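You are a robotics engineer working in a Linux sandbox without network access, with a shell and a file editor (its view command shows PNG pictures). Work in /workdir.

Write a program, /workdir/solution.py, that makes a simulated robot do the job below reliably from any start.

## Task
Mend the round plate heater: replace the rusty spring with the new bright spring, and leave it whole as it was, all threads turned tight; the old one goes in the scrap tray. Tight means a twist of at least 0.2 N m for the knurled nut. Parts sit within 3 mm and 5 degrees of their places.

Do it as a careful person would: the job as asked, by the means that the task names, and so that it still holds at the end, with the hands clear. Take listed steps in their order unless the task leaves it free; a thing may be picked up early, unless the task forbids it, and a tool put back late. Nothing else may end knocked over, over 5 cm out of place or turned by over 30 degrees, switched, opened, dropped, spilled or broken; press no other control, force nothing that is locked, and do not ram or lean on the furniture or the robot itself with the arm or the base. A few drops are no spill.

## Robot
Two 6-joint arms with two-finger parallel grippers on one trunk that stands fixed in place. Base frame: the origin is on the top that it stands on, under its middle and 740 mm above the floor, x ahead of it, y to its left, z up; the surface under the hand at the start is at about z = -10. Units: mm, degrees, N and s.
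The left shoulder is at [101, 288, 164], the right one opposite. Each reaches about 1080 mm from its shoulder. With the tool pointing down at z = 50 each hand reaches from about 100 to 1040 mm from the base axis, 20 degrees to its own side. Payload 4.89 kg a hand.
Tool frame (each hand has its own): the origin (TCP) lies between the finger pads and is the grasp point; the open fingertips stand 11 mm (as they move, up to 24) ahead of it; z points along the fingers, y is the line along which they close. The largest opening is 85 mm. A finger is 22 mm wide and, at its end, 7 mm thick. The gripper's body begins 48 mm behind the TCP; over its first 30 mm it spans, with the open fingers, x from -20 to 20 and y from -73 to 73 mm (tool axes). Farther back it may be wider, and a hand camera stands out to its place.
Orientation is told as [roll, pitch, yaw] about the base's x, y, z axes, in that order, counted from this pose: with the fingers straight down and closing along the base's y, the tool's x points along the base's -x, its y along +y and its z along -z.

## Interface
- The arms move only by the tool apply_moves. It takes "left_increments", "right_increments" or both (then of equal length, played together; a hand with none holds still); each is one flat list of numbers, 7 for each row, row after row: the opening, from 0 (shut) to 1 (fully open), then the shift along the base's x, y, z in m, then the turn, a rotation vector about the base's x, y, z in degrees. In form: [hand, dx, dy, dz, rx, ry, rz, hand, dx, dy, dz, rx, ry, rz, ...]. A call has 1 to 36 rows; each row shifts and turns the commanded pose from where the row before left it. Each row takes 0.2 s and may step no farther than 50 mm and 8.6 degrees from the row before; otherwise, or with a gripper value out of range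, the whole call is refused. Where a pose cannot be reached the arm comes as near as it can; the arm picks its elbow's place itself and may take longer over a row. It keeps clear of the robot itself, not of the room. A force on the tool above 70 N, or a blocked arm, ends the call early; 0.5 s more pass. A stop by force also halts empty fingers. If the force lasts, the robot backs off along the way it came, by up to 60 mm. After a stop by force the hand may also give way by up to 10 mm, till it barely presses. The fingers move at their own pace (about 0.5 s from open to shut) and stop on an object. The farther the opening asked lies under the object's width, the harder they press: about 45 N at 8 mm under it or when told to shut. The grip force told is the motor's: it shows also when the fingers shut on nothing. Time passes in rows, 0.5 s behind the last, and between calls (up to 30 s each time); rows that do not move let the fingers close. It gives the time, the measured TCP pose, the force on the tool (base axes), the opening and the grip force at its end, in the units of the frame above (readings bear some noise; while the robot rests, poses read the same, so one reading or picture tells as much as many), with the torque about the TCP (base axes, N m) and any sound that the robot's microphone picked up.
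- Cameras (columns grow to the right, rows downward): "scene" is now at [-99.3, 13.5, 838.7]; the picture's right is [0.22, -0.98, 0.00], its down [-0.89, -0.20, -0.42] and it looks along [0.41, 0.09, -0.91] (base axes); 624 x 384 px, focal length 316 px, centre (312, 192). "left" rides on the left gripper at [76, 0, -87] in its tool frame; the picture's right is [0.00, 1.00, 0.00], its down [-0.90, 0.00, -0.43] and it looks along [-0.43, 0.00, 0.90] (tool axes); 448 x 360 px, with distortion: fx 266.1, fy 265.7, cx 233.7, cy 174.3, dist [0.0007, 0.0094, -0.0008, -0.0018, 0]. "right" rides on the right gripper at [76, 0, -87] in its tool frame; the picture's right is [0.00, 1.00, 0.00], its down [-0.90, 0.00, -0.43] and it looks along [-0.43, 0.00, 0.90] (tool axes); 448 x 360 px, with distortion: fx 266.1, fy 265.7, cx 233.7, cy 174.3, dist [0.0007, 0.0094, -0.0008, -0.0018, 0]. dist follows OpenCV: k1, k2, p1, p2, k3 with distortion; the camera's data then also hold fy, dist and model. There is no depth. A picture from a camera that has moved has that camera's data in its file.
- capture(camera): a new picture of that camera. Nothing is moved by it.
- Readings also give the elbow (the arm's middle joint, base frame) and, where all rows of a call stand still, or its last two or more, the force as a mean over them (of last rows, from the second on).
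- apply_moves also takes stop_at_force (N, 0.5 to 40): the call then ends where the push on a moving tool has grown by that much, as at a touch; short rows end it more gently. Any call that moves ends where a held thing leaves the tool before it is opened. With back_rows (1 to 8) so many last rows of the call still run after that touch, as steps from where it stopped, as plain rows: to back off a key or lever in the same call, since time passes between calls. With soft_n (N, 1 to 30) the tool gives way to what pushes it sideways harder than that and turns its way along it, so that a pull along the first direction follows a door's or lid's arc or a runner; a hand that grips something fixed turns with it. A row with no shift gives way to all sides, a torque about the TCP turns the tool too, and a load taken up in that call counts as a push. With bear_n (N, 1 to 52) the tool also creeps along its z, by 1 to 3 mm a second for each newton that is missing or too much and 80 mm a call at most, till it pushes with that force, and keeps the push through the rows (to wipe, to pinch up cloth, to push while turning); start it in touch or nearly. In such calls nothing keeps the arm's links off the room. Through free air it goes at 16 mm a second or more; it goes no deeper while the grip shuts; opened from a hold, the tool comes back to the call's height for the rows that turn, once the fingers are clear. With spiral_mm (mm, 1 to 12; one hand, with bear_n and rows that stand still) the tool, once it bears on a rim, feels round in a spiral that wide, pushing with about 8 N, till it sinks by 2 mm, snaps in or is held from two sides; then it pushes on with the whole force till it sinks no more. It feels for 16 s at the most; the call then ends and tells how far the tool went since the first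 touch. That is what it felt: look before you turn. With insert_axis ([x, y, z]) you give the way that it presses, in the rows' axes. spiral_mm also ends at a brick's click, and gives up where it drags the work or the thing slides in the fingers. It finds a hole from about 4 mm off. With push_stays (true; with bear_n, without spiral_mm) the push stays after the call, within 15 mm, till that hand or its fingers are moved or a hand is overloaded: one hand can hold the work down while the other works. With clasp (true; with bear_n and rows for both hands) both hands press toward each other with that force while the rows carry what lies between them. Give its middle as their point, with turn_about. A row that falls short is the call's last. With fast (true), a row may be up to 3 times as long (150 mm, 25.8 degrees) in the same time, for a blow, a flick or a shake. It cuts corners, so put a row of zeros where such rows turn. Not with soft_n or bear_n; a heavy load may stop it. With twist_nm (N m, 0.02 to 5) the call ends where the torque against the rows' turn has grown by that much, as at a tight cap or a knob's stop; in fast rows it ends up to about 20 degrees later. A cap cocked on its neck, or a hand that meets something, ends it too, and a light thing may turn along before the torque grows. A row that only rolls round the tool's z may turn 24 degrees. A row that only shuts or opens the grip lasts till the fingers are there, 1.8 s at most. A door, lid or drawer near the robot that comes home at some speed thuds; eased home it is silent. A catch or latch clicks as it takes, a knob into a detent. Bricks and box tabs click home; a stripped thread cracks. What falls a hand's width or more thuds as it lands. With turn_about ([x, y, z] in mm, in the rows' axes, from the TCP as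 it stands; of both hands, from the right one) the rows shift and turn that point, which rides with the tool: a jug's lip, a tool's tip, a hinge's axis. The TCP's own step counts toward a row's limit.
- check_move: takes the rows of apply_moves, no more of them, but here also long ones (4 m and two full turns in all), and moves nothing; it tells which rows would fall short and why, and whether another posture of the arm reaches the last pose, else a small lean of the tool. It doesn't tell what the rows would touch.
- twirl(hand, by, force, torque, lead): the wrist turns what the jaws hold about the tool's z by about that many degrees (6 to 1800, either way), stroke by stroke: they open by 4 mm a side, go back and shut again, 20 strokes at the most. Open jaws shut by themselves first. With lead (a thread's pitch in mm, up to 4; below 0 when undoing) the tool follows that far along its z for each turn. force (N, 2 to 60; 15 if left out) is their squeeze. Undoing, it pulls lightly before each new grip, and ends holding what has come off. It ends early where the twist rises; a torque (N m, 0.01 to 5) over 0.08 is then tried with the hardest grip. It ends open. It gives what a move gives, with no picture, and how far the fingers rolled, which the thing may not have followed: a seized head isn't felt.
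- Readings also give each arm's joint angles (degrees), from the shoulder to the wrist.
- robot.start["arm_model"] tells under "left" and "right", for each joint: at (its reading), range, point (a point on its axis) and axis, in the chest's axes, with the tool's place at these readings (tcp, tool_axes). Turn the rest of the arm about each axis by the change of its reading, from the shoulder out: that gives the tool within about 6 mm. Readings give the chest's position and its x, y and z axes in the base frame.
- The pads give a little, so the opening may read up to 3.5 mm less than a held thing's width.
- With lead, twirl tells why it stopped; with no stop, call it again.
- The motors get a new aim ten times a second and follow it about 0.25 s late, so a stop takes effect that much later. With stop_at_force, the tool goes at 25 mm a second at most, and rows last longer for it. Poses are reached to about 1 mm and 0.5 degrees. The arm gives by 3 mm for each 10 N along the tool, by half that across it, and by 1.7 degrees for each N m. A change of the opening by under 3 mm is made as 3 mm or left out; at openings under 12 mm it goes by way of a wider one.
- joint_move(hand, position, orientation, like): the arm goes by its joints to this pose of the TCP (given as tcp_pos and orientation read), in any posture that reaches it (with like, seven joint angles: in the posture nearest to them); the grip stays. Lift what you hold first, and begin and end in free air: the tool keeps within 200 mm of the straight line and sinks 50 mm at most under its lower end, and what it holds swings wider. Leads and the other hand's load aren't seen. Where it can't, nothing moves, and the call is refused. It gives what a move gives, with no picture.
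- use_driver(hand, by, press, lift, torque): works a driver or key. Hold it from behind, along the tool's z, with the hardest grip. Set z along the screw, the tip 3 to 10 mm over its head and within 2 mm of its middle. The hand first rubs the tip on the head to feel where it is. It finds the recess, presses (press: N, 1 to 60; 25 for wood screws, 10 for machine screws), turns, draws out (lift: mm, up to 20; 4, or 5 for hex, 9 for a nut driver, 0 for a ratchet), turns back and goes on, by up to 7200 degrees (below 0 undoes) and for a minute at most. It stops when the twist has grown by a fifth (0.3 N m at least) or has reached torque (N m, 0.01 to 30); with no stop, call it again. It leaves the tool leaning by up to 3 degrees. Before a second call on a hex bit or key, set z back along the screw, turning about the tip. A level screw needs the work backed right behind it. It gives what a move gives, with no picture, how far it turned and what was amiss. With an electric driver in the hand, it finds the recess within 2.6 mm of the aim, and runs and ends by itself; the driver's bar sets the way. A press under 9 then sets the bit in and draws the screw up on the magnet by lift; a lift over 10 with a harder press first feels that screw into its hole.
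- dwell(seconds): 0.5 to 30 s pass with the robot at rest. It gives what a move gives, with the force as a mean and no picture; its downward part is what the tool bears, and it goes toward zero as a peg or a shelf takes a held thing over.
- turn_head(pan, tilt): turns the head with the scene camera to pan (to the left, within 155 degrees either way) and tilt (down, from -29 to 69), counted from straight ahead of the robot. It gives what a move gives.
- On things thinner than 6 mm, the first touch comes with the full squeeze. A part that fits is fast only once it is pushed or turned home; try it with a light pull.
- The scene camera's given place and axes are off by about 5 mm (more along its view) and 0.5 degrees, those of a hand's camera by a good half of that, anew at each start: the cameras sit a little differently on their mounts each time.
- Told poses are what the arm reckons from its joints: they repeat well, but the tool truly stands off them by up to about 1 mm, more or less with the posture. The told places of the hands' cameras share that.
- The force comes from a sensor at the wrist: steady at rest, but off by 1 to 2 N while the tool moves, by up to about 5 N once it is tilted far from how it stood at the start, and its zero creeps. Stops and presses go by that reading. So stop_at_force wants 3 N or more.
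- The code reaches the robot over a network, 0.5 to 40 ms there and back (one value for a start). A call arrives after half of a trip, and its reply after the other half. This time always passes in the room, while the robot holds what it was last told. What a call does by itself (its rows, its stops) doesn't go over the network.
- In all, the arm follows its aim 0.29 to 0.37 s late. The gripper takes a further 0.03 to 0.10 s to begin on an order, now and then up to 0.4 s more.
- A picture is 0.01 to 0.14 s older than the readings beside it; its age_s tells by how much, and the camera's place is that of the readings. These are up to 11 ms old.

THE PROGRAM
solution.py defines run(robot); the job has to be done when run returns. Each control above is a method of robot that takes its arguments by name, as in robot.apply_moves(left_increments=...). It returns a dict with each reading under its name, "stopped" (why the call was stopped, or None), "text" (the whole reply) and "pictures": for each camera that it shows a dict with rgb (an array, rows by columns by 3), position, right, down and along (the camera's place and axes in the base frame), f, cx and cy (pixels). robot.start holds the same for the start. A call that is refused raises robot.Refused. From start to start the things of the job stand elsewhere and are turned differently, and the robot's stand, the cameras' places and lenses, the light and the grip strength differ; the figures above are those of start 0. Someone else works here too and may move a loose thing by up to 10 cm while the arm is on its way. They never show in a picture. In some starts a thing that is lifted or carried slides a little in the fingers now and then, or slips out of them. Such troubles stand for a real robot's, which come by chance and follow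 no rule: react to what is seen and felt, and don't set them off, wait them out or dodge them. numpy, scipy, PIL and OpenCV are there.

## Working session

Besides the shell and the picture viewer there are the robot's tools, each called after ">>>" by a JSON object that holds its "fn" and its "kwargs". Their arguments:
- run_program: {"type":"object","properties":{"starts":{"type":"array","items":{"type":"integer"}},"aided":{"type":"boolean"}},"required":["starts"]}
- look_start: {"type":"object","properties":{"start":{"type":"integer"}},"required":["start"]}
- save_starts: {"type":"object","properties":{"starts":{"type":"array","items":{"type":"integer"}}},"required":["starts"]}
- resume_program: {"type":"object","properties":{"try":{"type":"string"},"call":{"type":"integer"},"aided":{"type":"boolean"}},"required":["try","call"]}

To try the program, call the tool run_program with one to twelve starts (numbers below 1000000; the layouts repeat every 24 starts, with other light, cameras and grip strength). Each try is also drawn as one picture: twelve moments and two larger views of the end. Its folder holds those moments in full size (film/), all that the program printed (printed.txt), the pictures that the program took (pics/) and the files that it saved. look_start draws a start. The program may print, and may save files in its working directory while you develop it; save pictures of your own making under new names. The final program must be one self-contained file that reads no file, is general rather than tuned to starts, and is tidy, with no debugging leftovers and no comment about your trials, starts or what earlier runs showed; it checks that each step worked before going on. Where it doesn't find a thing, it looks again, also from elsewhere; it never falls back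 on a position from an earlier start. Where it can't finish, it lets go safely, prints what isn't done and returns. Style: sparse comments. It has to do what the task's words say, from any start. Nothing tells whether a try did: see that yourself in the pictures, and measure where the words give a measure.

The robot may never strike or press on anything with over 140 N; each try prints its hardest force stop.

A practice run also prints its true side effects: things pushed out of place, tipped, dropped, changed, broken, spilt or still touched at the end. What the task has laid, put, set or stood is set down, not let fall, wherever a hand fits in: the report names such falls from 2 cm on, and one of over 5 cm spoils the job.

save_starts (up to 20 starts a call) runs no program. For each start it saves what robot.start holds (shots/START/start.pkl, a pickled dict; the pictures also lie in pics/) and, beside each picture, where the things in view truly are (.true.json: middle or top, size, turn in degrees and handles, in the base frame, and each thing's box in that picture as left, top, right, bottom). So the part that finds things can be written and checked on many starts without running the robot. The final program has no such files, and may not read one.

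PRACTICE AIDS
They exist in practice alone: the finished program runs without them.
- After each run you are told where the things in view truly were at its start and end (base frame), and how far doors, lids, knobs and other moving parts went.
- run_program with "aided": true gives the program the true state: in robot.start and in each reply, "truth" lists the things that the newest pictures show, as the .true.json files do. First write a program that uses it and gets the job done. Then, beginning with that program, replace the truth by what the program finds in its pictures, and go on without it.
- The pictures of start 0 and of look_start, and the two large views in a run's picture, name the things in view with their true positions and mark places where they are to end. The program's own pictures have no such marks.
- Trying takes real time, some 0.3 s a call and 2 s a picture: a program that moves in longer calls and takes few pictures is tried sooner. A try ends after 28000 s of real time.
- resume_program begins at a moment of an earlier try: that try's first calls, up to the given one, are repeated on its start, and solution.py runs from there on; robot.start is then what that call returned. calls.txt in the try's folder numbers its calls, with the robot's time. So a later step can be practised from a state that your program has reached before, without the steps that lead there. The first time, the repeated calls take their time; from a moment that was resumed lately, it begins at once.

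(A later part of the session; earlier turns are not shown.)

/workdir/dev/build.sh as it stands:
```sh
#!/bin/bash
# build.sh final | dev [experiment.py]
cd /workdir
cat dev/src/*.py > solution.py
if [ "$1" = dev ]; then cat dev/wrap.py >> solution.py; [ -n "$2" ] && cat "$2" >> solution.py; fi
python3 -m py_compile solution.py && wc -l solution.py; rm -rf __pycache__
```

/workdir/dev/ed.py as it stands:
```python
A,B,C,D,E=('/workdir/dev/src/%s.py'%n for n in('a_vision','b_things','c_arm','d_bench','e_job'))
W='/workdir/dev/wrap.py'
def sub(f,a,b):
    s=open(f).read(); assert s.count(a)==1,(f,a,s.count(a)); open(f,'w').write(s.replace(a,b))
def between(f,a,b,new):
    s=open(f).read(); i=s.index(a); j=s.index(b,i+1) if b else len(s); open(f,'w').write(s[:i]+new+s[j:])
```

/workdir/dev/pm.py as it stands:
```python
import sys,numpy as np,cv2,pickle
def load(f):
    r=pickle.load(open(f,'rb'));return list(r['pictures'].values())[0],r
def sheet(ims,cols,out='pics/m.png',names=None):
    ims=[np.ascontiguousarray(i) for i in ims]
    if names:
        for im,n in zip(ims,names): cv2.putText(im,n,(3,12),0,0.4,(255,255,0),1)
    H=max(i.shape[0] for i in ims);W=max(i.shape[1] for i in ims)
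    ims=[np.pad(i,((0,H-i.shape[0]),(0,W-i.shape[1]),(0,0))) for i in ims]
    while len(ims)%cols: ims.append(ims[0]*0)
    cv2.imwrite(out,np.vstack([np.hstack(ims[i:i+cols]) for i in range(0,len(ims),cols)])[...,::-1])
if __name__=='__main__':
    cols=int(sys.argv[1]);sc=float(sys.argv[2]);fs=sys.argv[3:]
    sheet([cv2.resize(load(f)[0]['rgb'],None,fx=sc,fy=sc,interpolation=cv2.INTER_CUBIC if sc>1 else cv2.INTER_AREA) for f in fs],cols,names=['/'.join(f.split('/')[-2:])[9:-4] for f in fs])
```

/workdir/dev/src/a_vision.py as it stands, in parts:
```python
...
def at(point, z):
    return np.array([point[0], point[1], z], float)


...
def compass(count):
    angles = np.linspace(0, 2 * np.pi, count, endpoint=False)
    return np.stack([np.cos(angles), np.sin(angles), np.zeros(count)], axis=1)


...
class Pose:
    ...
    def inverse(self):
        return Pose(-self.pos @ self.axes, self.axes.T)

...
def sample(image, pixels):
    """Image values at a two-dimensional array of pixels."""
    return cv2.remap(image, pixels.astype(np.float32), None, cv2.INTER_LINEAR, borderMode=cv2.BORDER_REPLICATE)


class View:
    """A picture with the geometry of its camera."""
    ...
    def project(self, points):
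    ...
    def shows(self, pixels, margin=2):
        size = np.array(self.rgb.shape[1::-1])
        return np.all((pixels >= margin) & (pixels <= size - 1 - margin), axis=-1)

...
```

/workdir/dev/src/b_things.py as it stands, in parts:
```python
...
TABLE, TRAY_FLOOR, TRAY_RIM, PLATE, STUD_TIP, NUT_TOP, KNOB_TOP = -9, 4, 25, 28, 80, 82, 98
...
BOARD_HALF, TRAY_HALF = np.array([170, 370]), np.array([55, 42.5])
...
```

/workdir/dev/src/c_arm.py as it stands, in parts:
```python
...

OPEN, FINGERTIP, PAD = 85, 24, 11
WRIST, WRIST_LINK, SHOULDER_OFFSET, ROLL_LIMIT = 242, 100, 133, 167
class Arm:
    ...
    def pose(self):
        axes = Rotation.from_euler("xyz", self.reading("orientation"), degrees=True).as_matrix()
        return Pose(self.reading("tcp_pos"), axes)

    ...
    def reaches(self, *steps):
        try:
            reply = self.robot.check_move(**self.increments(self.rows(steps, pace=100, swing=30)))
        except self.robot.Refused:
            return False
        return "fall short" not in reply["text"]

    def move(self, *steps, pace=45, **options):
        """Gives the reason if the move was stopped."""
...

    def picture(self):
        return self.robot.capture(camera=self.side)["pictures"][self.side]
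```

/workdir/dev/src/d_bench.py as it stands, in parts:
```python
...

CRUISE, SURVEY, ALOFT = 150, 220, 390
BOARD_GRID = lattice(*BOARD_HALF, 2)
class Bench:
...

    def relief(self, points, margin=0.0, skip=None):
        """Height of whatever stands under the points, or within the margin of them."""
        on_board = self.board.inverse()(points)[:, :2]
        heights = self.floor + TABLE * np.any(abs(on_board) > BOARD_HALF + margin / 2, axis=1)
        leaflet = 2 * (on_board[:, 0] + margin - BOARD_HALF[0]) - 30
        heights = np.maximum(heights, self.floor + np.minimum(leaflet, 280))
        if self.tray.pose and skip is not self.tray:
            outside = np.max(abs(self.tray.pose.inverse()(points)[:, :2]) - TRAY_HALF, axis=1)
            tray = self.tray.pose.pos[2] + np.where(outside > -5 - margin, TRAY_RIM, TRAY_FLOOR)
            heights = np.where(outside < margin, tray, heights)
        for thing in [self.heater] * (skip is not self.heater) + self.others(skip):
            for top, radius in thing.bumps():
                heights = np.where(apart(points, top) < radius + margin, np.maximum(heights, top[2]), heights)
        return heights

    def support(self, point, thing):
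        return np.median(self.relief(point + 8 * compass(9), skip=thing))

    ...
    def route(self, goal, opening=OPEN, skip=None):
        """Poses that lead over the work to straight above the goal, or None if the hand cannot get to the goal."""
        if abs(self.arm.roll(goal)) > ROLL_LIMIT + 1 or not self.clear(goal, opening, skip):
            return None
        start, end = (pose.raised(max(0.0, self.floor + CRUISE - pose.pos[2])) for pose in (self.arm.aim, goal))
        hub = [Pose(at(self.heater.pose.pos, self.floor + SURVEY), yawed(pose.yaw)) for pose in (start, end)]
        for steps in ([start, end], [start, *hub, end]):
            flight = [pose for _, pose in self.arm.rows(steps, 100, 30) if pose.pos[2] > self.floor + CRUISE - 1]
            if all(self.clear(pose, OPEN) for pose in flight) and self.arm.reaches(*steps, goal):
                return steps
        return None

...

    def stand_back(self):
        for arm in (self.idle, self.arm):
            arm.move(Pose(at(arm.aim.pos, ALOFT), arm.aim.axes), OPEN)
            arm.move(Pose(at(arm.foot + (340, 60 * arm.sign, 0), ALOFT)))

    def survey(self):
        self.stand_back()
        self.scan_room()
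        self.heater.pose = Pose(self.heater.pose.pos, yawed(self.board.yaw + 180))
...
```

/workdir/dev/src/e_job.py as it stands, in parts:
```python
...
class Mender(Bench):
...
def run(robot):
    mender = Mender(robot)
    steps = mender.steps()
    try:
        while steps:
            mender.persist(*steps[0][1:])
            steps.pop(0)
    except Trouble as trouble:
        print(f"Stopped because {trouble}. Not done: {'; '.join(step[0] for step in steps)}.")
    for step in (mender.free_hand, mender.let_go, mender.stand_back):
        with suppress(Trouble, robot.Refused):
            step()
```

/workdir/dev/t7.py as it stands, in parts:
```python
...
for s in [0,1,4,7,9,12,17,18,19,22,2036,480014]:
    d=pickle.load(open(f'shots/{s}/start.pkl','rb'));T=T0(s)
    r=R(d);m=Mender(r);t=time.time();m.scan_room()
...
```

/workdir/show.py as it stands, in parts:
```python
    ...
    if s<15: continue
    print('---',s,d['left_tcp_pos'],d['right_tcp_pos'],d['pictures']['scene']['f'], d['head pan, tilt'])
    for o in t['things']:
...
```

View /workdir/pics/m.png

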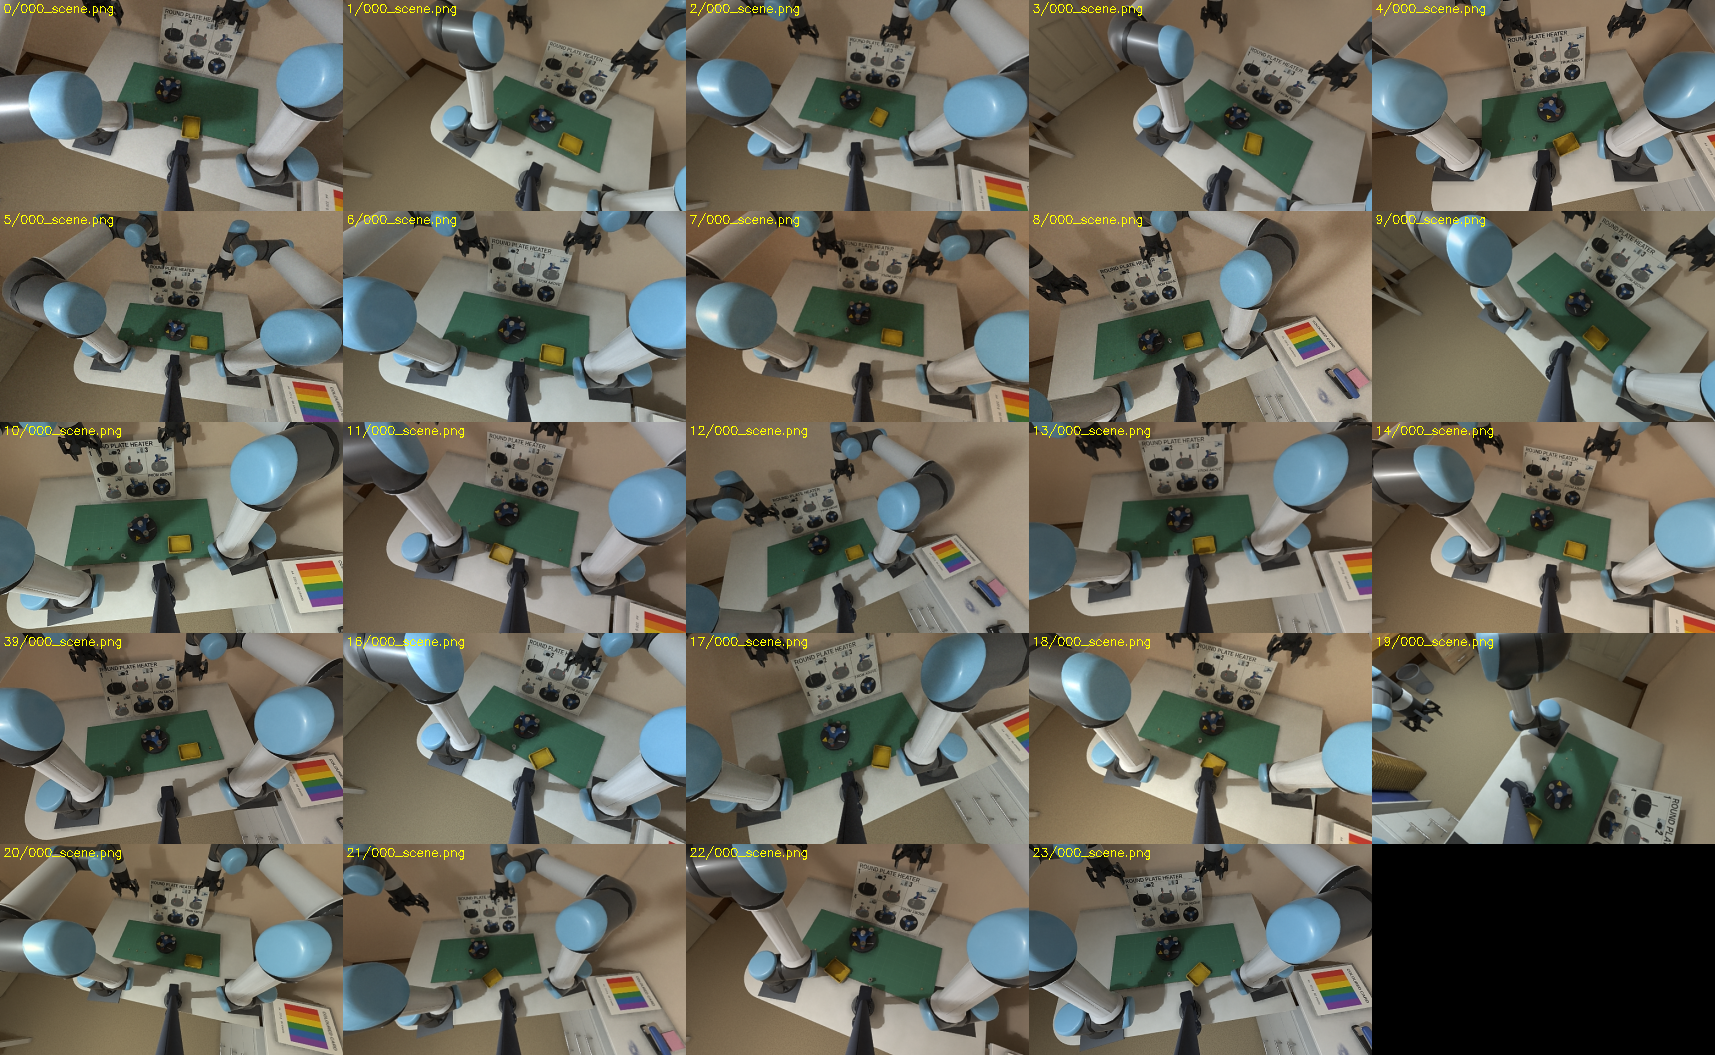

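```bash
cd /workdir && cat > dev/t12.py <<'E'
from lib import *
ims=[]
for s in (12,8,17):
    d=pickle.load(open(f'shots/{s}/start.pkl','rb'));v=View(d['pictures']['scene'])
    y,x=np.meshgrid(np.arange(100,-1500,-3.),np.arange(1000,-700,-3.))
    px=v.project(np.dstack([x,y,-10+0*x]));im=(sample(v.rgb,px)*v.shows(px)[...,None]).astype(np.uint8)
    for k in range(0,-1500,-200): c=(100-k)//3;im[::3,c]=(255,0,255);cv2.putText(im,str(k),(c,25),0,.35,(255,255,0))
    for k in range(800,-700,-200): c=(1000-k)//3;im[c,::3]=(255,0,255);cv2.putText(im,str(k),(0,c),0,.35,(255,255,0))
    ims.append(im)
sheet(ims,3)
a=[]
for f in glob.glob('shots/*/start.pkl'):
    d=pickle.load(open(f,'rb'));a.append(list(d['right_tcp_pos'])+list(d['right_elbow']))
print(np.min(a,0),np.max(a,0))
E
python3 dev/t12.py
```

```text
[ 463.1 -632.5  251.5    2.  -417.   565. ] [ 658.9  -26.9  357.   193.1 -367.1  589.1]
```

View /workdir/pics/m.png

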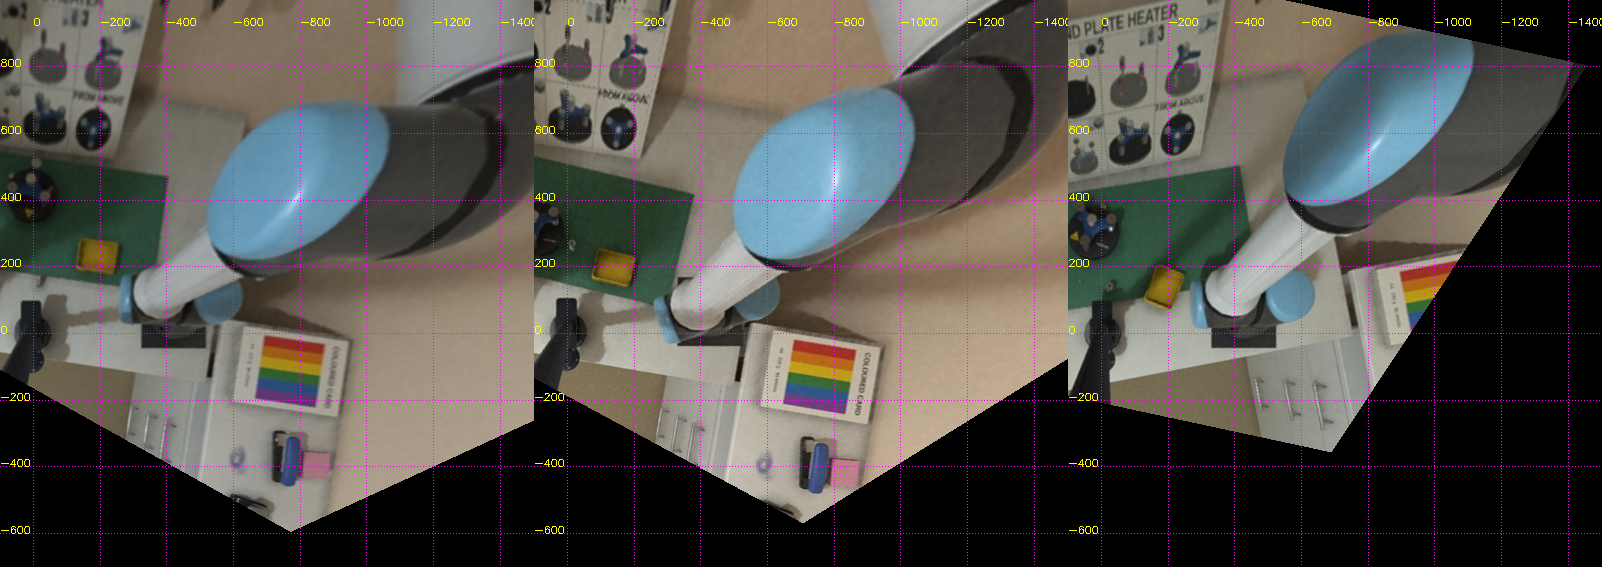

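```bash
cd /workdir/dev && python3 - <<'X'
from ed import *
sub(D,'''    def relief(self, points, margin=0.0, skip=None):
        """Height of whatever stands under the points, or within the margin of them."""
        on_board = self.board.inverse()(points)[:, :2]
        heights = self.floor + TABLE * np.any(abs(on_board) > BOARD_HALF + margin / 2, axis=1)
        leaflet = 2 * (on_board[:, 0] + margin - BOARD_HALF[0]) - 30
        heights = np.maximum(heights, self.floor + np.minimum(leaflet, 280))
''','''    def ground(self, points, margin=0.0):
        """Height of the board, the table or the leaflet that slopes up behind the board."""
        on_board = self.board.inverse()(points)[:, :2]
        beside = np.any(abs(on_board) > BOARD_HALF + margin / 2, axis=1)
        return self.floor + np.clip(2 * (on_board[:, 0] + margin - BOARD_HALF[0]) - 30, TABLE * beside, 280)

    def relief(self, points, margin=0.0, skip=None):
        """Height of whatever stands under the points, or within the margin of them."""
        heights = self.ground(points, margin)
''')
sub(D,'''        return np.median(self.relief(point + 8 * compass(9), skip=thing))''','''        foot = point + 8 * compass(9)
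        return np.median(self.relief(foot, skip=thing) if isinstance(thing, Part) else self.ground(foot))''')
sub(D,'''        for steps in ([start, end], [start, *hub, end]):''','''        margin = 0.02 * at(goal.pos - self.heater.pose.pos, 0)
        way_back = [Pose(pose.pos + margin, pose.axes) for pose in (goal, end)]
        for steps in ([start, end], [start, *hub, end]):''')
sub(D,"self.arm.reaches(*steps, goal)","self.arm.reaches(*steps, goal, *way_back)")
sub(D,'''        for arm in (self.idle, self.arm):
            arm.move(Pose(at(arm.aim.pos, ALOFT), arm.aim.axes), OPEN)
            arm.move(Pose(at(arm.foot + (340, 60 * arm.sign, 0), ALOFT)))

    def survey(self):
        self.stand_back()
''','''        self.arm.stand_back()

    def survey(self):
        self.idle.stand_back()
        self.idle.move(Pose(at(self.idle.foot + (170, 310 * self.idle.sign, 0), ALOFT)), stop_at_force=10)
        self.arm.stand_back()
''')
sub(D,'''    def stand_back(self):
        self.arm.stand_back()

''','')
sub(D,"CRUISE, SURVEY, ALOFT = 150, 220, 390","CRUISE, SURVEY = 150, 220")
sub(C,"OPEN, FINGERTIP, PAD = 85, 24, 11","OPEN, FINGERTIP, PAD, ALOFT = 85, 24, 11, 390")
sub(C,'''    def picture(self):''','''    def stand_back(self):
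        self.move(Pose(at(self.aim.pos, ALOFT), self.aim.axes))
        self.move(Pose(at(self.foot + (340, 60 * self.sign, 0), ALOFT)))

    def picture(self):''')
sub(E,"mender.stand_back","mender.arm.stand_back")
X
cd ..; sed -n '/> take_off/,/> take_off/p' runs/016_start0/log.txt | head -60 | cut -c1-170; grep -n '^ *!' runs/016_start12/log.txt | head -5
```

```text
> take_off knurled nut
 > sits knurled nut
  > check_heater
   m#50 t52 (366.6 125.9 148.7|-3.2) 85 -> (366.2 126.5 148.6|-2.9) F [-0.2 -0.4 -0.8] T0.03,-0.02,0.03 w85.3 
   . fit [v15]  [(352.0 127.1 -1.3|177.7),0.68]
  < check_heater v15 
  . sightings v15  [[0.86,(299.7 129.5 74.7|0.0)]]
 < sits True (299.7 129.5 72.7|176.9) true [300.0, 130.0, 73.0] -93.0/0
 > lift knurled nut
  m#53 t54 (299.7 129.5 148.7|-3.1) 42 -> (299.0 129.8 148.8|-2.9) F [0.7 -0.3 0.1] T0.03,0.10,0.01 w42.4 
  > lower (299.7 129.5 91.7|-3.1)
   m#54 t57 (299.7 129.5 99.7|-3.1) pace=5 stop=4 -> (299.7 129.4 99.7|-2.9) F [0.6 0.0 0.3] T-0.03,0.10,0.04 w42.4 
   m#55 t59 (299.7 129.5 91.7|-3.1) pace=2 stop=4 -> (299.5 129.5 91.9|-2.9) F [0.4 0.0 0.1] T-0.03,0.08,0.02 w42.4 
  < lower 0.20 
  > unscrew
   m#56 t62 (299.7 129.5 91.7|-3.1) (299.7 129.5 91.7|163.2) -> (299.3 129.5 91.5|163.4) F [0.3 0.4 0.2] T-0.07,0.04,0.03 w34.3 
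   m#57 t66 16 (299.7 129.5 92.6|137.2) -> (300.2 129.6 92.6|137.5) F [4.6 -0.3 0.0] T-0.04,0.05,-0.01 w24.4 
   m#58 t70 (299.7 129.5 92.6|137.2) (299.7 129.5 92.6|163.2) -> (299.1 129.9 92.6|163.1) F [0.2 0.1 0.1] T-0.04,0.05,0.00 w34.1 
   m#59 t74 16 (299.7 129.5 93.5|137.2) -> (299.3 130.4 93.5|137.4) F [-0.5 3.6 1.5] T-0.07,0.03,-0.02 w26.0 
   m#60 t78 (299.7 129.5 93.5|137.2) (299.7 129.5 93.5|163.2) -> (299.2 129.4 93.0|163.2) F [0.8 -0.3 0.1] T0.00,0.12,0.02 w34.8 
   m#61 t83 16 (299.7 129.5 94.4|137.2) -> (299.4 129.8 94.0|137.2) F [0.6 -0.1 -0.7] T-0.08,0.10,-0.03 w25.2 
   m#62 t88 (299.7 129.5 94.4|137.2) (299.7 129.5 94.4|163.2) -> (299.6 129.4 94.3|163.4) F [0.0 -0.1 -0.1] T-0.02,0.01,0.00 w33.5 
   m#63 t92 16 (299.7 129.5 95.3|137.2) -> (299.8 129.6 95.5|137.2) F [0.3 -0.2 -0.1] T0.01,0.04,0.00 w25.2 
   m#64 t96 (299.7 129.5 95.3|137.2) (299.7 129.5 95.3|163.2) -> (299.6 129.4 95.6|163.4) F [0.4 -0.1 -0.1] T-0.02,0.06,0.00 w34.1 
   m#65 t100 16 (299.7 129.5 96.2|137.2) -> (299.5 129.6 96.5|137.2) F [0.2 0.1 -0.2] T0.00,0.05,-0.02 w25.5 
   m#66 t104 (299.7 129.5 96.2|137.2) (299.7 129.5 96.2|163.2) -> (299.5 129.6 95.8|163.2) F [0.1 0.2 -0.2] T-0.04,0.03,0.00 w34.8 
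   m#67 t108 16 (299.7 129.5 97.1|137.2) -> (299.6 129.9 97.7|137.6) F [-0.3 0.0 -0.1] T-0.04,-0.01,-0.02 w23.9 
   m#68 t112 (299.7 129.5 97.1|137.2) (299.7 129.5 97.1|163.2) -> (299.5 129.7 97.2|163.1) F [0.3 0.0 -0.5] T-0.01,0.06,-0.01 w34.1 
   m#69 t115 16 (299.7 129.5 98.0|137.2) -> (299.7 129.8 97.8|137.5) F [0.3 -0.2 0.1] T0.02,0.06,0.01 w26.0 
   m#70 t117 (299.7 129.5 102.0|137.2) pace=1 stop=5 -> (299.3 129.7 101.7|137.4) F [0.0 0.1 -1.0] T-0.04,0.01,0.00 w26.0 
  < unscrew  
  m#71 t118 0 -> (299.3 129.7 101.6|137.4) F [0.0 0.0 -0.9] T-0.03,0.01,0.00 w26.0 
  m#72 t120 (299.7 129.5 123.0|137.2) pace=5 stop=10 -> (299.3 129.8 123.3|137.4) F [0.1 0.2 -1.2] T-0.06,0.01,0.01 w26.0 
  m#73 t121 (299.7 129.5 148.7|137.2) pace=25 -> (299.1 130.1 148.9|137.4) F [0.4 0.0 -0.8] T-0.04,0.06,-0.01 w26.0 
 < lift  (299.0 130.2 129.7|-42.8) grip (0.1 0.0 -19.2|179.8)
 > park knurled nut
  > set_down knurled nut [228.8 102.3 -1.3]
   m#75 t122 (299.7 129.5 148.7|137.2) (228.9 102.1 148.7|117.2) -> (228.4 102.4 148.5|117.3) F [0.9 0.1 -0.7] T-0.03,0.12,0.01 w26.0 
   > lower (228.9 102.1 25.9|117.2)
    m#76 t127 (228.9 102.1 33.9|117.2) pace=5 stop=4 -> (228.8 102.3 34.0|117.4) F [0.7 -0.1 -0.3] T0.00,0.11,0.00 w26.0 
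    m#77 t129 (228.9 102.1 13.9|117.2) pace=2 stop=4 -> (228.8 102.3 25.9|117.4) F [0.5 -0.1 0.2] T0.00,0.04,0.01 w26.0 row 7 TOUCH
   < lower -0.00 
   m#78 t130 38.00 -> (228.7 102.3 25.8|117.4) F [0.3 -0.1 0.0] T-0.01,0.05,0.01 w37.7 
   m#79 t132 (228.9 102.1 148.7|117.2) pace=25 -> (228.1 102.2 148.5|117.4) F [0.4 0.1 -0.8] T-0.02,0.08,0.00 w37.7 
  < set_down  (228.7 102.5 6.7|-62.8)
 < park  (228.7 102.5 6.7|-62.8)
< take_off  (228.7 102.5 6.7|-62.8)
> take_off knurled nut
> take_off knurled nut
 > sits knurled nut
  > check_heater
   m#112 t219 (366.3 126.0 148.7|-3.1) 85 -> (366.1 126.3 148.9|-3.1) F [0.5 -0.3 -0.3] T0.03,0.08,-0.03 w85.3 
   . fit [v17]  [(351.5 127.2 -1.3|177.7),0.70]
  < check_heater v17 
  . sightings v17  [[0.92,(378.5 170.3 74.7|0.0)]]
 < sits True (379.5 170.3 72.7|176.9) true [380.0, 170.0, 73.0] -93.0/0
 > lift knurled nut
  m#115 t221 (379.5 170.3 148.7|-3.1) 42 -> (378.9 170.9 148.7|-3.1 L0.4) F [0.0 -0.6 0.0] T0.07,-0.01,0.00 w42.1 
  > lower (379.5 170.3 91.7|-3.1)
   m#116 t224 (379.5 170.3 99.7|-3.1) pace=5 stop=4 -> (379.1 170.7 100.0|-3.1 L0.4) F [0.6 -0.3 -0.2] T0.05,0.07,0.00 w42.1 
293: ! find Trouble('the rusty spring was not found')
294:! scrap Trouble('the rusty spring was not found')
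300: ! find Trouble('the rusty spring was not found')
301:! scrap Trouble('the rusty spring was not found')
307: ! find Trouble('the rusty spring was not found')
```

```bash
cd /workdir && dev/build.sh dev
```

```text
1084 solution.py
```

>>> {"fn": "run_program", "kwargs": {"starts": [12,0,17,6], "aided": true}}

```text
start 12: the program ran to its end; ended at 806 s after 433 calls; force stops 0; side effects: none; picture: runs/017_start12/film.png
truly, at the start (base frame, mm): round plate heater middle [395.0, 5.0, 43.0], turned -45.0 degrees; bright spring middle [152.0, -22.0, 4.0], turned 80.0 degrees; bright spring middle [442.0, -12.0, 48.0], turned -45.0 degrees; spring bracket middle [382.0, -8.0, 83.0], turned -45.0 degrees; knurled nut middle [355.0, -36.0, 78.0], turned -45.0 degrees; knurled nut middle [442.0, -12.0, 78.0], turned -45.0 degrees; knurled nut middle [378.0, 51.0, 78.0], turned -45.0 degrees; scrap tray top [220.0, -186.0, 8.0], turned -98.0 degrees; leaflet middle [636.0, -43.0, 127.0], turned -97.0 degrees; green project board middle [345.0, -12.0, 6.0], turned -98.0 degrees
truly, at the end (base frame, mm): round plate heater middle [395.0, 5.0, 43.0], turned -44.0 degrees; bright spring middle [442.0, -11.0, 48.0], turned -44.0 degrees; bright spring middle [377.0, 51.0, 48.0], turned -44.0 degrees; spring bracket middle [382.0, -8.0, 83.0], turned -44.0 degrees; knurled nut middle [356.0, -36.0, 78.0], turned 119.0 degrees; knurled nut middle [442.0, -11.0, 78.0], turned 117.0 degrees; knurled nut middle [377.0, 51.0, 78.0], turned 127.0 degrees; rusty spring middle [221.0, -187.0, 24.0], turned -57.0 degrees; scrap tray top [220.0, -186.0, 8.0], turned -98.0 degrees
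real 1521 s, 433 calls, 51 pictures, 4 refusals

start 0: the program ran to its end; ended at 749 s after 414 calls; force stops 0; side effects: none; picture: runs/017_start0/film.png
truly, at the start (base frame, mm): round plate heater middle [357.0, 126.0, 39.0], turned -93.0 degrees; bright spring middle [195.0, 55.0, 15.0], turned -30.0 degrees; bright spring middle [376.0, 80.0, 43.0], turned -93.0 degrees; bright spring middle [381.0, 170.0, 43.0], turned -93.0 degrees; spring bracket middle [339.0, 127.0, 78.0], turned -93.0 degrees; knurled nut middle [300.0, 130.0, 73.0], turned -93.0 degrees; knurled nut middle [376.0, 80.0, 73.0], turned -93.0 degrees; knurled nut middle [381.0, 170.0, 73.0], turned -93.0 degrees; rusty spring middle [300.0, 130.0, 43.0], turned -93.0 degrees; scrap tray top [171.0, -29.0, 3.0], turned -176.0 degrees; leaflet middle [618.0, 20.0, 123.0], turned -94.0 degrees; green project board middle [325.0, 13.0, 2.0], turned -92.0 degrees
truly, at the end (base frame, mm): round plate heater middle [355.0, 126.0, 39.0], turned -94.0 degrees; bright spring middle [373.0, 80.0, 43.0], turned -94.0 degrees; bright spring middle [379.0, 169.0, 43.0], turned -95.0 degrees; spring bracket middle [338.0, 128.0, 78.0], turned -94.0 degrees; knurled nut middle [298.0, 130.0, 73.0], turned 63.0 degrees; knurled nut middle [373.0, 80.0, 73.0], turned 66.0 degrees; knurled nut middle [379.0, 170.0, 73.0], turned 80.0 degrees; rusty spring middle [171.0, -29.0, 19.0], turned -93.0 degrees; scrap tray top [171.0, -29.0, 3.0], turned -176.0 degrees
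real 1462 s, 414 calls, 49 pictures, 0 refusals

start 17: the program ran to its end; ended at 797 s after 463 calls; force stops 0; side effects: none; picture: runs/017_start17/film.png
truly, at the start (base frame, mm): round plate heater middle [292.0, 25.0, 46.0], turned -111.0 degrees; bright spring middle [132.0, -21.0, 23.0], turned -11.0 degrees; spring bracket middle [276.0, 31.0, 86.0], turned -111.0 degrees; knurled nut middle [239.0, 45.0, 81.0], turned -111.0 degrees; knurled nut middle [296.0, -25.0, 81.0], turned -111.0 degrees; knurled nut middle [328.0, 59.0, 81.0], turned -111.0 degrees; scrap tray top [130.0, -178.0, 11.0], turned -22.0 degrees; leaflet middle [582.0, -65.0, 130.0], turned -78.0 degrees
truly, at the end (base frame, mm): round plate heater middle [292.0, 26.0, 46.0], turned -111.0 degrees; bright spring middle [295.0, -24.0, 51.0], turned -111.0 degrees; bright spring middle [327.0, 60.0, 51.0], turned -111.0 degrees; spring bracket middle [275.0, 32.0, 86.0], turned -111.0 degrees; knurled nut middle [238.0, 46.0, 81.0], turned 75.0 degrees; knurled nut middle [295.0, -24.0, 81.0], turned 51.0 degrees; knurled nut middle [327.0, 60.0, 81.0], turned 93.0 degrees; rusty spring middle [130.0, -178.0, 27.0], turned -111.0 degrees; scrap tray top [130.0, -178.0, 11.0], turned -22.0 degrees; box of coloured card middle [94.0, -935.0, 37.0], turned -169.0 degrees
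real 1560 s, 463 calls, 51 pictures, 4 refusals

start 6: the program ran to its end; ended at 829 s after 456 calls; force stops 0; side effects: none; picture: runs/017_start6/film.png
truly, at the start (base frame, mm): round plate heater middle [257.0, 46.0, 48.0], turned -113.0 degrees; bright spring middle [98.0, -14.0, 24.0], turned -32.0 degrees; spring bracket middle [240.0, 53.0, 87.0], turned -113.0 degrees; knurled nut middle [204.0, 68.0, 82.0], turned -113.0 degrees; knurled nut middle [258.0, -4.0, 82.0], turned -113.0 degrees; knurled nut middle [294.0, 79.0, 82.0], turned -113.0 degrees; scrap tray top [138.0, -157.0, 12.0], turned -98.0 degrees; leaflet middle [560.0, -3.0, 132.0], turned -100.0 degrees; green project board middle [264.0, 17.0, 11.0], turned -98.0 degrees
truly, at the end (base frame, mm): round plate heater middle [256.0, 46.0, 48.0], turned -114.0 degrees; bright spring middle [257.0, -3.0, 52.0], turned -114.0 degrees; bright spring middle [293.0, 79.0, 52.0], turned -114.0 degrees; spring bracket middle [240.0, 53.0, 87.0], turned -114.0 degrees; knurled nut middle [204.0, 69.0, 82.0], turned 62.0 degrees; knurled nut middle [257.0, -3.0, 82.0], turned 91.0 degrees; knurled nut middle [294.0, 79.0, 82.0], turned -96.0 degrees; rusty spring middle [138.0, -157.0, 28.0], turned -119.0 degrees; scrap tray top [138.0, -157.0, 12.0], turned -98.0 degrees
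real 1606 s, 456 calls, 55 pictures, 0 refusals
```

```bash
cd /workdir && cat > dev/sm.py <<'E'
# summary of a dev run: troubles, put_on results, snug twists
import sys,re,glob,pickle
for d in sorted(glob.glob('/workdir/runs/%s_start%s'%(sys.argv[1],sys.argv[2] if len(sys.argv)>2 else '*'))):
    L=open(d+'/log.txt').read().split('\n');print('==',d.split('/')[-1])
    tw=None;strokes=0;fmax=0
    for i,l in enumerate(L):
        s=l.strip()
        m=re.search(r'F \[(\S+) (\S+) (\S+)\]',s)
        if m: fmax=max(fmax,sum(float(x)**2 for x in m.groups())**.5)
        if s.startswith('!') and not L[i-1].strip().startswith('!'): print('  line',i+1,s)
        if 'spir=' in s: print('  spiral line',i+1,re.search(r'> put_on (.*)',[x for x in L[:i] if '> put_on' in x][-1])[1])
        if s.startswith('> screw_on'): strokes=0
        if 'twis=' in s: strokes+=1
        if s.startswith('> snug'): tw=[]
        elif s.startswith('< snug'): print('  snug',s[7:],'after',strokes,' '.join(tw[-14:]));tw=None
        elif tw is not None and m: tw.append(re.search(r'T\S+,\S+,(\S+)',s)[1].replace('0.','.'))
    print('  Fmax %.0f'%fmax)
E
python3 dev/sm.py 017; sed -n '/> put_on new/,/> screw_on/p' runs/017_start0/log.txt | grep -v '^ *>\|sightings' | cut -c1-160 | sed -n '17,34p;50,68p'
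```

```text
== 017_start0
  snug True after 7 -.02 .24 .28 .20 .27 .39 .43
  snug True after 7 .17 .20 .39 .42
  snug True after 7 .08 .18 .11 .05 .06 .03 -.02 -.02 .12 .41 .43
  Fmax 4
== 017_start12
  spiral line 340 new spring
  spiral line 385 bracket
  snug True after 7 -.03 .43 .41
  snug True after 7 .08 .12 .05 .01 -.07 .16 .36 .37 .41
  snug True after 7 -.09 .15 .47 .53
  Fmax 4
== 017_start17
  line 301 ! lift Trouble('the new spring is not in the fingers')
  snug True after 7 .09 .10 .11 .13 .17 .13 .15 .23 .26 .31 .34 .37 .40 .43
  snug True after 7 -.03 .08 .03 -.01 -.06 -.15 .02 .24 .35 .36 .42
  snug True after 7 .06 .05 .10 .02 .10 .16 .09 .23 .26 .26 .36 .37 .35 .47
  Fmax 4
== 017_start6
  line 301 ! lift Trouble('the new spring is not in the fingers')
  snug True after 7 -.07 -.15 .07 .27 .31 .33 .39 .34 .37 .49
  snug True after 7 -.18 .12 .37 .39 .36 .47
  line 577 ! lift Trouble('the knurled nut is not in the fingers')
  line 601 ! lift Trouble('the knurled nut is not in the fingers')
  spiral line 641 knurled nut
  snug True after 7 .16 .31 .37 .34 .27 .42 .47
  Fmax 4
 < check_heater v29 
  . fit [v29]  [(365.7 126.2 127.3|0.0),0.93]
 < check_grip  (366.6 126.4 127.3|0.0) true [367.0, 126.0, 126.0] -31.0/0 grip (0.4 0.0 -22.8|3.1)
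 m#213 t399 (365.8 125.9 148.8|-3.1) (298.2 129.5 148.8|-3.1) -> (297.8 130.0 148.6|-3.1) F [0.6 -0.3 -0.4] T0.03,0.10,0.01 w18.7 
  m#214 t400 (298.2 129.5 125.6|-3.1) pace=5 stop=4 -> (298.0 129.7 125.7|-3.1) F [0.1 -0.6 0.4] T0.08,0.02,0.01 w18.7 
  m#215 t407 (298.2 129.5 60.6|-3.1) pace=2 stop=4 -> (298.1 129.8 65.9|-3.1) F [0.3 -0.6 0.7] T0.07,0.01,0.03 w18.7 row 33 TOUCH
 < lower -51.71 
 m#216 t408 30.70 -> (298.1 129.8 65.9|-3.1) F [0.3 -0.2 0.3] T0.03,0.03,0.03 w30.4 
 m#217 t410 (298.2 129.5 148.8|-3.1) pace=25 -> (297.9 130.0 149.0|-3.1) F [0.0 -0.6 -0.2] T0.06,-0.01,-0.01 w30.4 
   m#219 t412 (365.5 126.0 148.8|-3.0) 85 -> (365.5 126.5 149.1|-2.7) F [0.1 -0.2 0.1] T0.00,0.01,0.02 w85.3 
   . fit [v30]  [(351.1 126.9 -1.2|177.6),0.79]
  < check_heater v30 
 < sits True (298.5 129.5 42.8|176.8) true [299.0, 130.0, 43.0] -31.0/0
< put_on  (298.5 129.5 42.8|176.8)
 < sits False (316.7 -93.0 18.0|176.9) true [304.0, -93.0, 18.0] -93.0/0
   m#222 t414 (316.7 -93.0 148.8|-3.2) 85 -> (316.6 -93.2 148.7|-2.7) F [0.2 -0.1 0.1] T0.02,0.04,0.00 w85.3 
   m#225 t416 (335.7 -94.0 148.8|-3.2) 85 -> (335.4 -93.4 148.8|-2.7) F [-0.5 -0.5 -0.2] T0.04,-0.04,-0.01 w85.3 
   . fit [v31,v32]  [(315.7 -93.3 21.5|177.0 L0.6),0.81]
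 m#238 t432 (365.4 125.8 148.8|-3.2) (350.7 127.1 148.8|-2.8) -> (350.6 127.1 148.3|-2.7) F [1.4 -0.2 -0.8] T0.01,0.22,0.02 w24.7 
  m#239 t433 (350.7 127.1 131.3|-2.8) pace=5 stop=4 -> (350.9 127.3 131.8|-2.7) F [0.7 -0.4 -0.6] T0.05,0.11,0.01 w24.7 
  m#240 t437 (350.7 127.1 98.3|-2.8) pace=2 stop=4 -> (350.8 127.2 104.0|-2.7) F [0.7 -0.5 0.5] T0.08,0.08,0.02 w24.7 row 16 TOUCH
 < lower -19.32 
 m#241 t438 36.70 -> (350.8 127.2 104.0|-2.7) F [0.7 -0.8 0.4] T0.10,0.10,0.02 w36.9 
 m#242 t439 (350.7 127.1 148.8|-2.8) pace=25 -> (350.5 127.5 148.8|-2.7) F [0.7 -0.3 -0.1] T0.04,0.12,0.01 w36.9 
   m#244 t441 (365.6 126.3 148.8|-3.0) 85 -> (365.7 126.6 148.7|-2.7) F [0.2 -0.1 0.2] T0.00,0.02,0.01 w84.8 
   . fit [v34]  [(351.3 127.0 -1.2|177.7),0.73]
  < check_heater v34 
 < sits True (350.7 126.7 77.8|176.9) true [339.0, 128.0, 78.0] -93.0/0
< put_on  (350.7 126.7 77.8|176.9)
```

View /workdir/runs/017_start6/film.png

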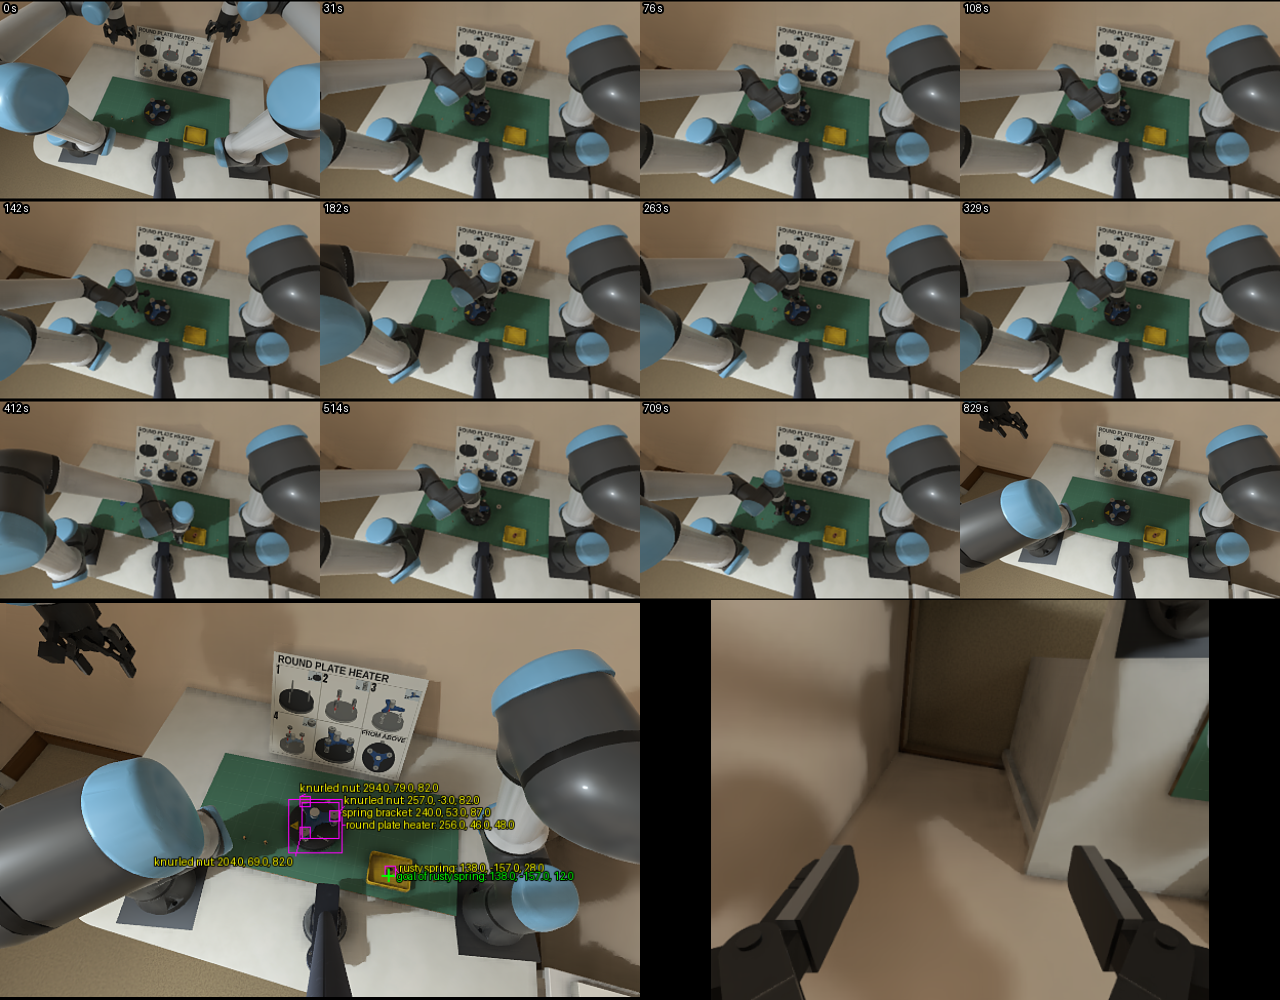

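```bash
cd /workdir && sed -n '292,301p;310,316p;566,603p;610,616p' runs/017_start6/log.txt | grep -v '^ *>\|sightings\|< lower' | cut -c1-175; tail -3 runs/017_start0/calls.txt; cat > dev/x2.py <<'E'
def _restore(robot, f):
    r = _pk.load(open(f, 'rb')); m = Mender(robot); P = lambda x: x and Pose(*x)
    return m
E
python3 - <<'E'
import pickle
r=pickle.load(open('/workdir/runs/017_start0/v049.pkl','rb'))
print(r['heater'],r['board'])
E
```

```text
   . fit [v27,v28]  [(98.8 -14.0 26.1|0.0),0.75]
  < find  (98.8 -14.0 26.1|0.0) true [98.0, -14.0, 24.0] -32.0/0
   m#203 t390 (98.8 -14.0 158.4|-23.3) 34.50 -> (98.9 -13.7 158.5|-23.1) F [0.7 -0.2 0.1] T0.04,0.09,-0.02 w34.8 
    m#204 t394 (98.8 -14.0 56.1|-23.3) pace=5 stop=4 -> (98.7 -14.1 56.3|-23.1) F [0.5 -0.2 0.1] T0.05,0.07,0.00 w34.8 
    m#205 t396 (98.8 -14.0 48.1|-23.3) pace=2 stop=4 -> (98.5 -14.1 48.5|-23.1) F [0.3 -0.2 -0.3] T0.05,0.02,0.00 w34.8 
   m#206 t397 0 -> (98.5 -14.1 48.5|-23.1) F [0.5 -0.1 -0.1] T0.04,0.06,0.00 w0.0 
  ! lift Trouble('the new spring is not in the fingers')
   m#209 t401 (98.7 -14.2 158.4|-73.3) 85 -> (98.4 -13.8 158.6|-72.9) F [0.8 -0.1 -0.5] T0.03,0.12,-0.03 w85.3 
   m#212 t404 (144.3 -104.4 158.4|-73.3) 85 -> (144.4 -104.6 158.8|-72.9) F [0.5 0.2 -0.2] T-0.02,0.07,-0.02 w85.3 
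   . fit [v29,v30]  [(129.4 -56.4 25.8|0.0),0.93]
  < find  (129.4 -56.4 25.8|0.0) true [129.0, -56.0, 24.0] -34.0/0
   m#215 t407 (129.4 -56.4 158.4|-73.3) 34.50 -> (129.2 -56.8 158.2|-72.9) F [0.4 -0.1 -0.7] T0.03,0.05,-0.02 w34.1 
    . fit [v47,v48]  [(329.8 142.4 16.5|0.0),1.00]
   < find  (329.8 142.4 16.5|0.0) true [329.0, 142.0, 16.0] 62.0/0
    m#378 t683 (329.8 142.4 158.4|-23.9) 42 -> (329.5 142.7 158.3|-23.6) F [0.5 -0.3 0.3] T0.08,0.07,0.00 w42.1 
     m#379 t688 (329.8 142.4 43.5|-23.9) pace=5 stop=4 -> (329.8 141.9 43.8|-23.6) F [1.3 -0.3 -0.5] T0.07,0.18,-0.01 w42.1 
     m#380 t690 (329.8 142.4 35.5|-23.9) pace=2 stop=4 -> (330.0 142.1 35.7|-23.6) F [1.1 0.8 0.6] T-0.09,0.16,0.01 w42.1 
    m#381 t692 0 -> (330.0 142.1 35.8|-23.6) F [1.1 0.9 0.7] T-0.12,0.19,0.02 w26.0 
    m#382 t693 (329.8 142.4 56.5|-23.9) pace=5 stop=10 -> (329.6 142.2 56.6|-23.6) F [1.2 -0.5 -0.5] T0.09,0.18,-0.03 w26.0 
    m#383 t695 (329.8 142.4 158.4|-23.9) pace=25 -> (329.5 142.5 158.8|-23.6) F [0.3 -0.2 -0.8] T0.05,0.04,-0.01 w0.0 row 5 the held thing left the tool
   ! lift Trouble('the knurled nut is not in the fingers')
  ! take Trouble('the knurled nut is not in the fingers')
 ! put_on Trouble('the knurled nut is not in the fingers')
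! screw_on Trouble('the knurled nut is not in the fingers')
m#384 t696 (329.8 142.4 158.4|-23.9) pace=25 -> (329.7 142.5 158.7|-23.6) F [0.5 0.0 -0.6] T0.02,0.07,-0.02 w0.0 
  < sits False (329.2 142.6 139.6|0.0) true [329.0, 142.0, 16.0] 62.0/0
    m#386 t698 (329.2 142.6 158.4|-73.9) 85 -> (328.5 142.3 158.5|-73.5) F [1.3 0.4 0.5] T-0.02,0.19,-0.02 w84.8 
    m#389 t700 (272.8 92.5 158.4|-73.9) 85 -> (272.1 92.0 158.8|-73.5) F [1.0 0.3 0.7] T-0.02,0.16,0.00 w84.8 
    . fit [v49,v50]  [(259.0 140.5 16.0|0.0),0.98]
   < find  (259.0 140.5 16.0|0.0) true [259.0, 140.0, 16.0] -151.0/0
    m#392 t703 (259.0 140.5 158.4|-93.9) 42 -> (258.4 140.7 158.4|-93.7 L0.4) F [0.5 0.0 -0.1] T0.01,0.08,-0.02 w41.6 
     m#393 t709 (259.0 140.5 43.0|-93.9) pace=5 stop=4 -> (258.5 140.3 43.7|-93.7 L0.4) F [0.9 -0.6 0.0] T0.09,0.13,0.00 w41.6 
     m#394 t710 (259.0 140.5 35.0|-93.9) pace=2 stop=4 -> (258.8 140.3 35.4|-93.7 L0.4) F [0.6 -0.8 0.4] T0.14,0.10,0.00 w41.6 
    m#395 t711 0 -> (258.9 140.3 35.6|-93.7 L0.4) F [1.2 -0.6 1.3] T0.08,0.09,0.00 w24.4 
    m#396 t713 (259.0 140.5 56.0|-93.9) pace=5 stop=10 -> (258.7 140.3 56.4|-93.7 L0.4) F [0.8 -0.4 -0.9] T0.09,0.11,0.01 w0.0 row 5 the held thing left the tool
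   ! lift Trouble('the knurled nut is not in the fingers')
  ! take Trouble('the knurled nut is not in the fingers')
 ! put_on Trouble('the knurled nut is not in the fingers')
    m#399 t717 (258.6 140.5 158.4|-123.9) 85 -> (258.2 140.3 158.7|-123.9 L0.4) F [1.0 0.0 -0.2] T-0.01,0.17,-0.06 w85.3 
    m#402 t718 (230.3 97.8 158.4|-123.9) 85 -> (229.7 97.6 158.7|-123.9 L0.4) F [1.6 -0.3 0.4] T0.05,0.26,-0.01 w85.3 
    . fit [v51,v52]  [(257.8 139.8 16.5|0.0),1.00]
   < find  (257.8 139.8 16.5|0.0) true [257.0, 139.0, 16.0] -162.0/0
412 744.9 s apply_moves
413 746.8 s apply_moves
414 749.0 s apply_moves
(array([349.50267238, 126.23033022,  -1.2       ]), array([[-0.99750388, -0.07061171,  0.        ],
       [ 0.07061171, -0.99750388,  0.        ],
       [ 0.        ,  0.        ,  1.        ]])) (array([323.26581805,  12.31639447,  -1.2       ]), array([[ 0.99912486,  0.04182716,  0.        ],
       [-0.04182716,  0.99912486,  0.        ],
       [ 0.        ,  0.        ,  1.        ]]))
```

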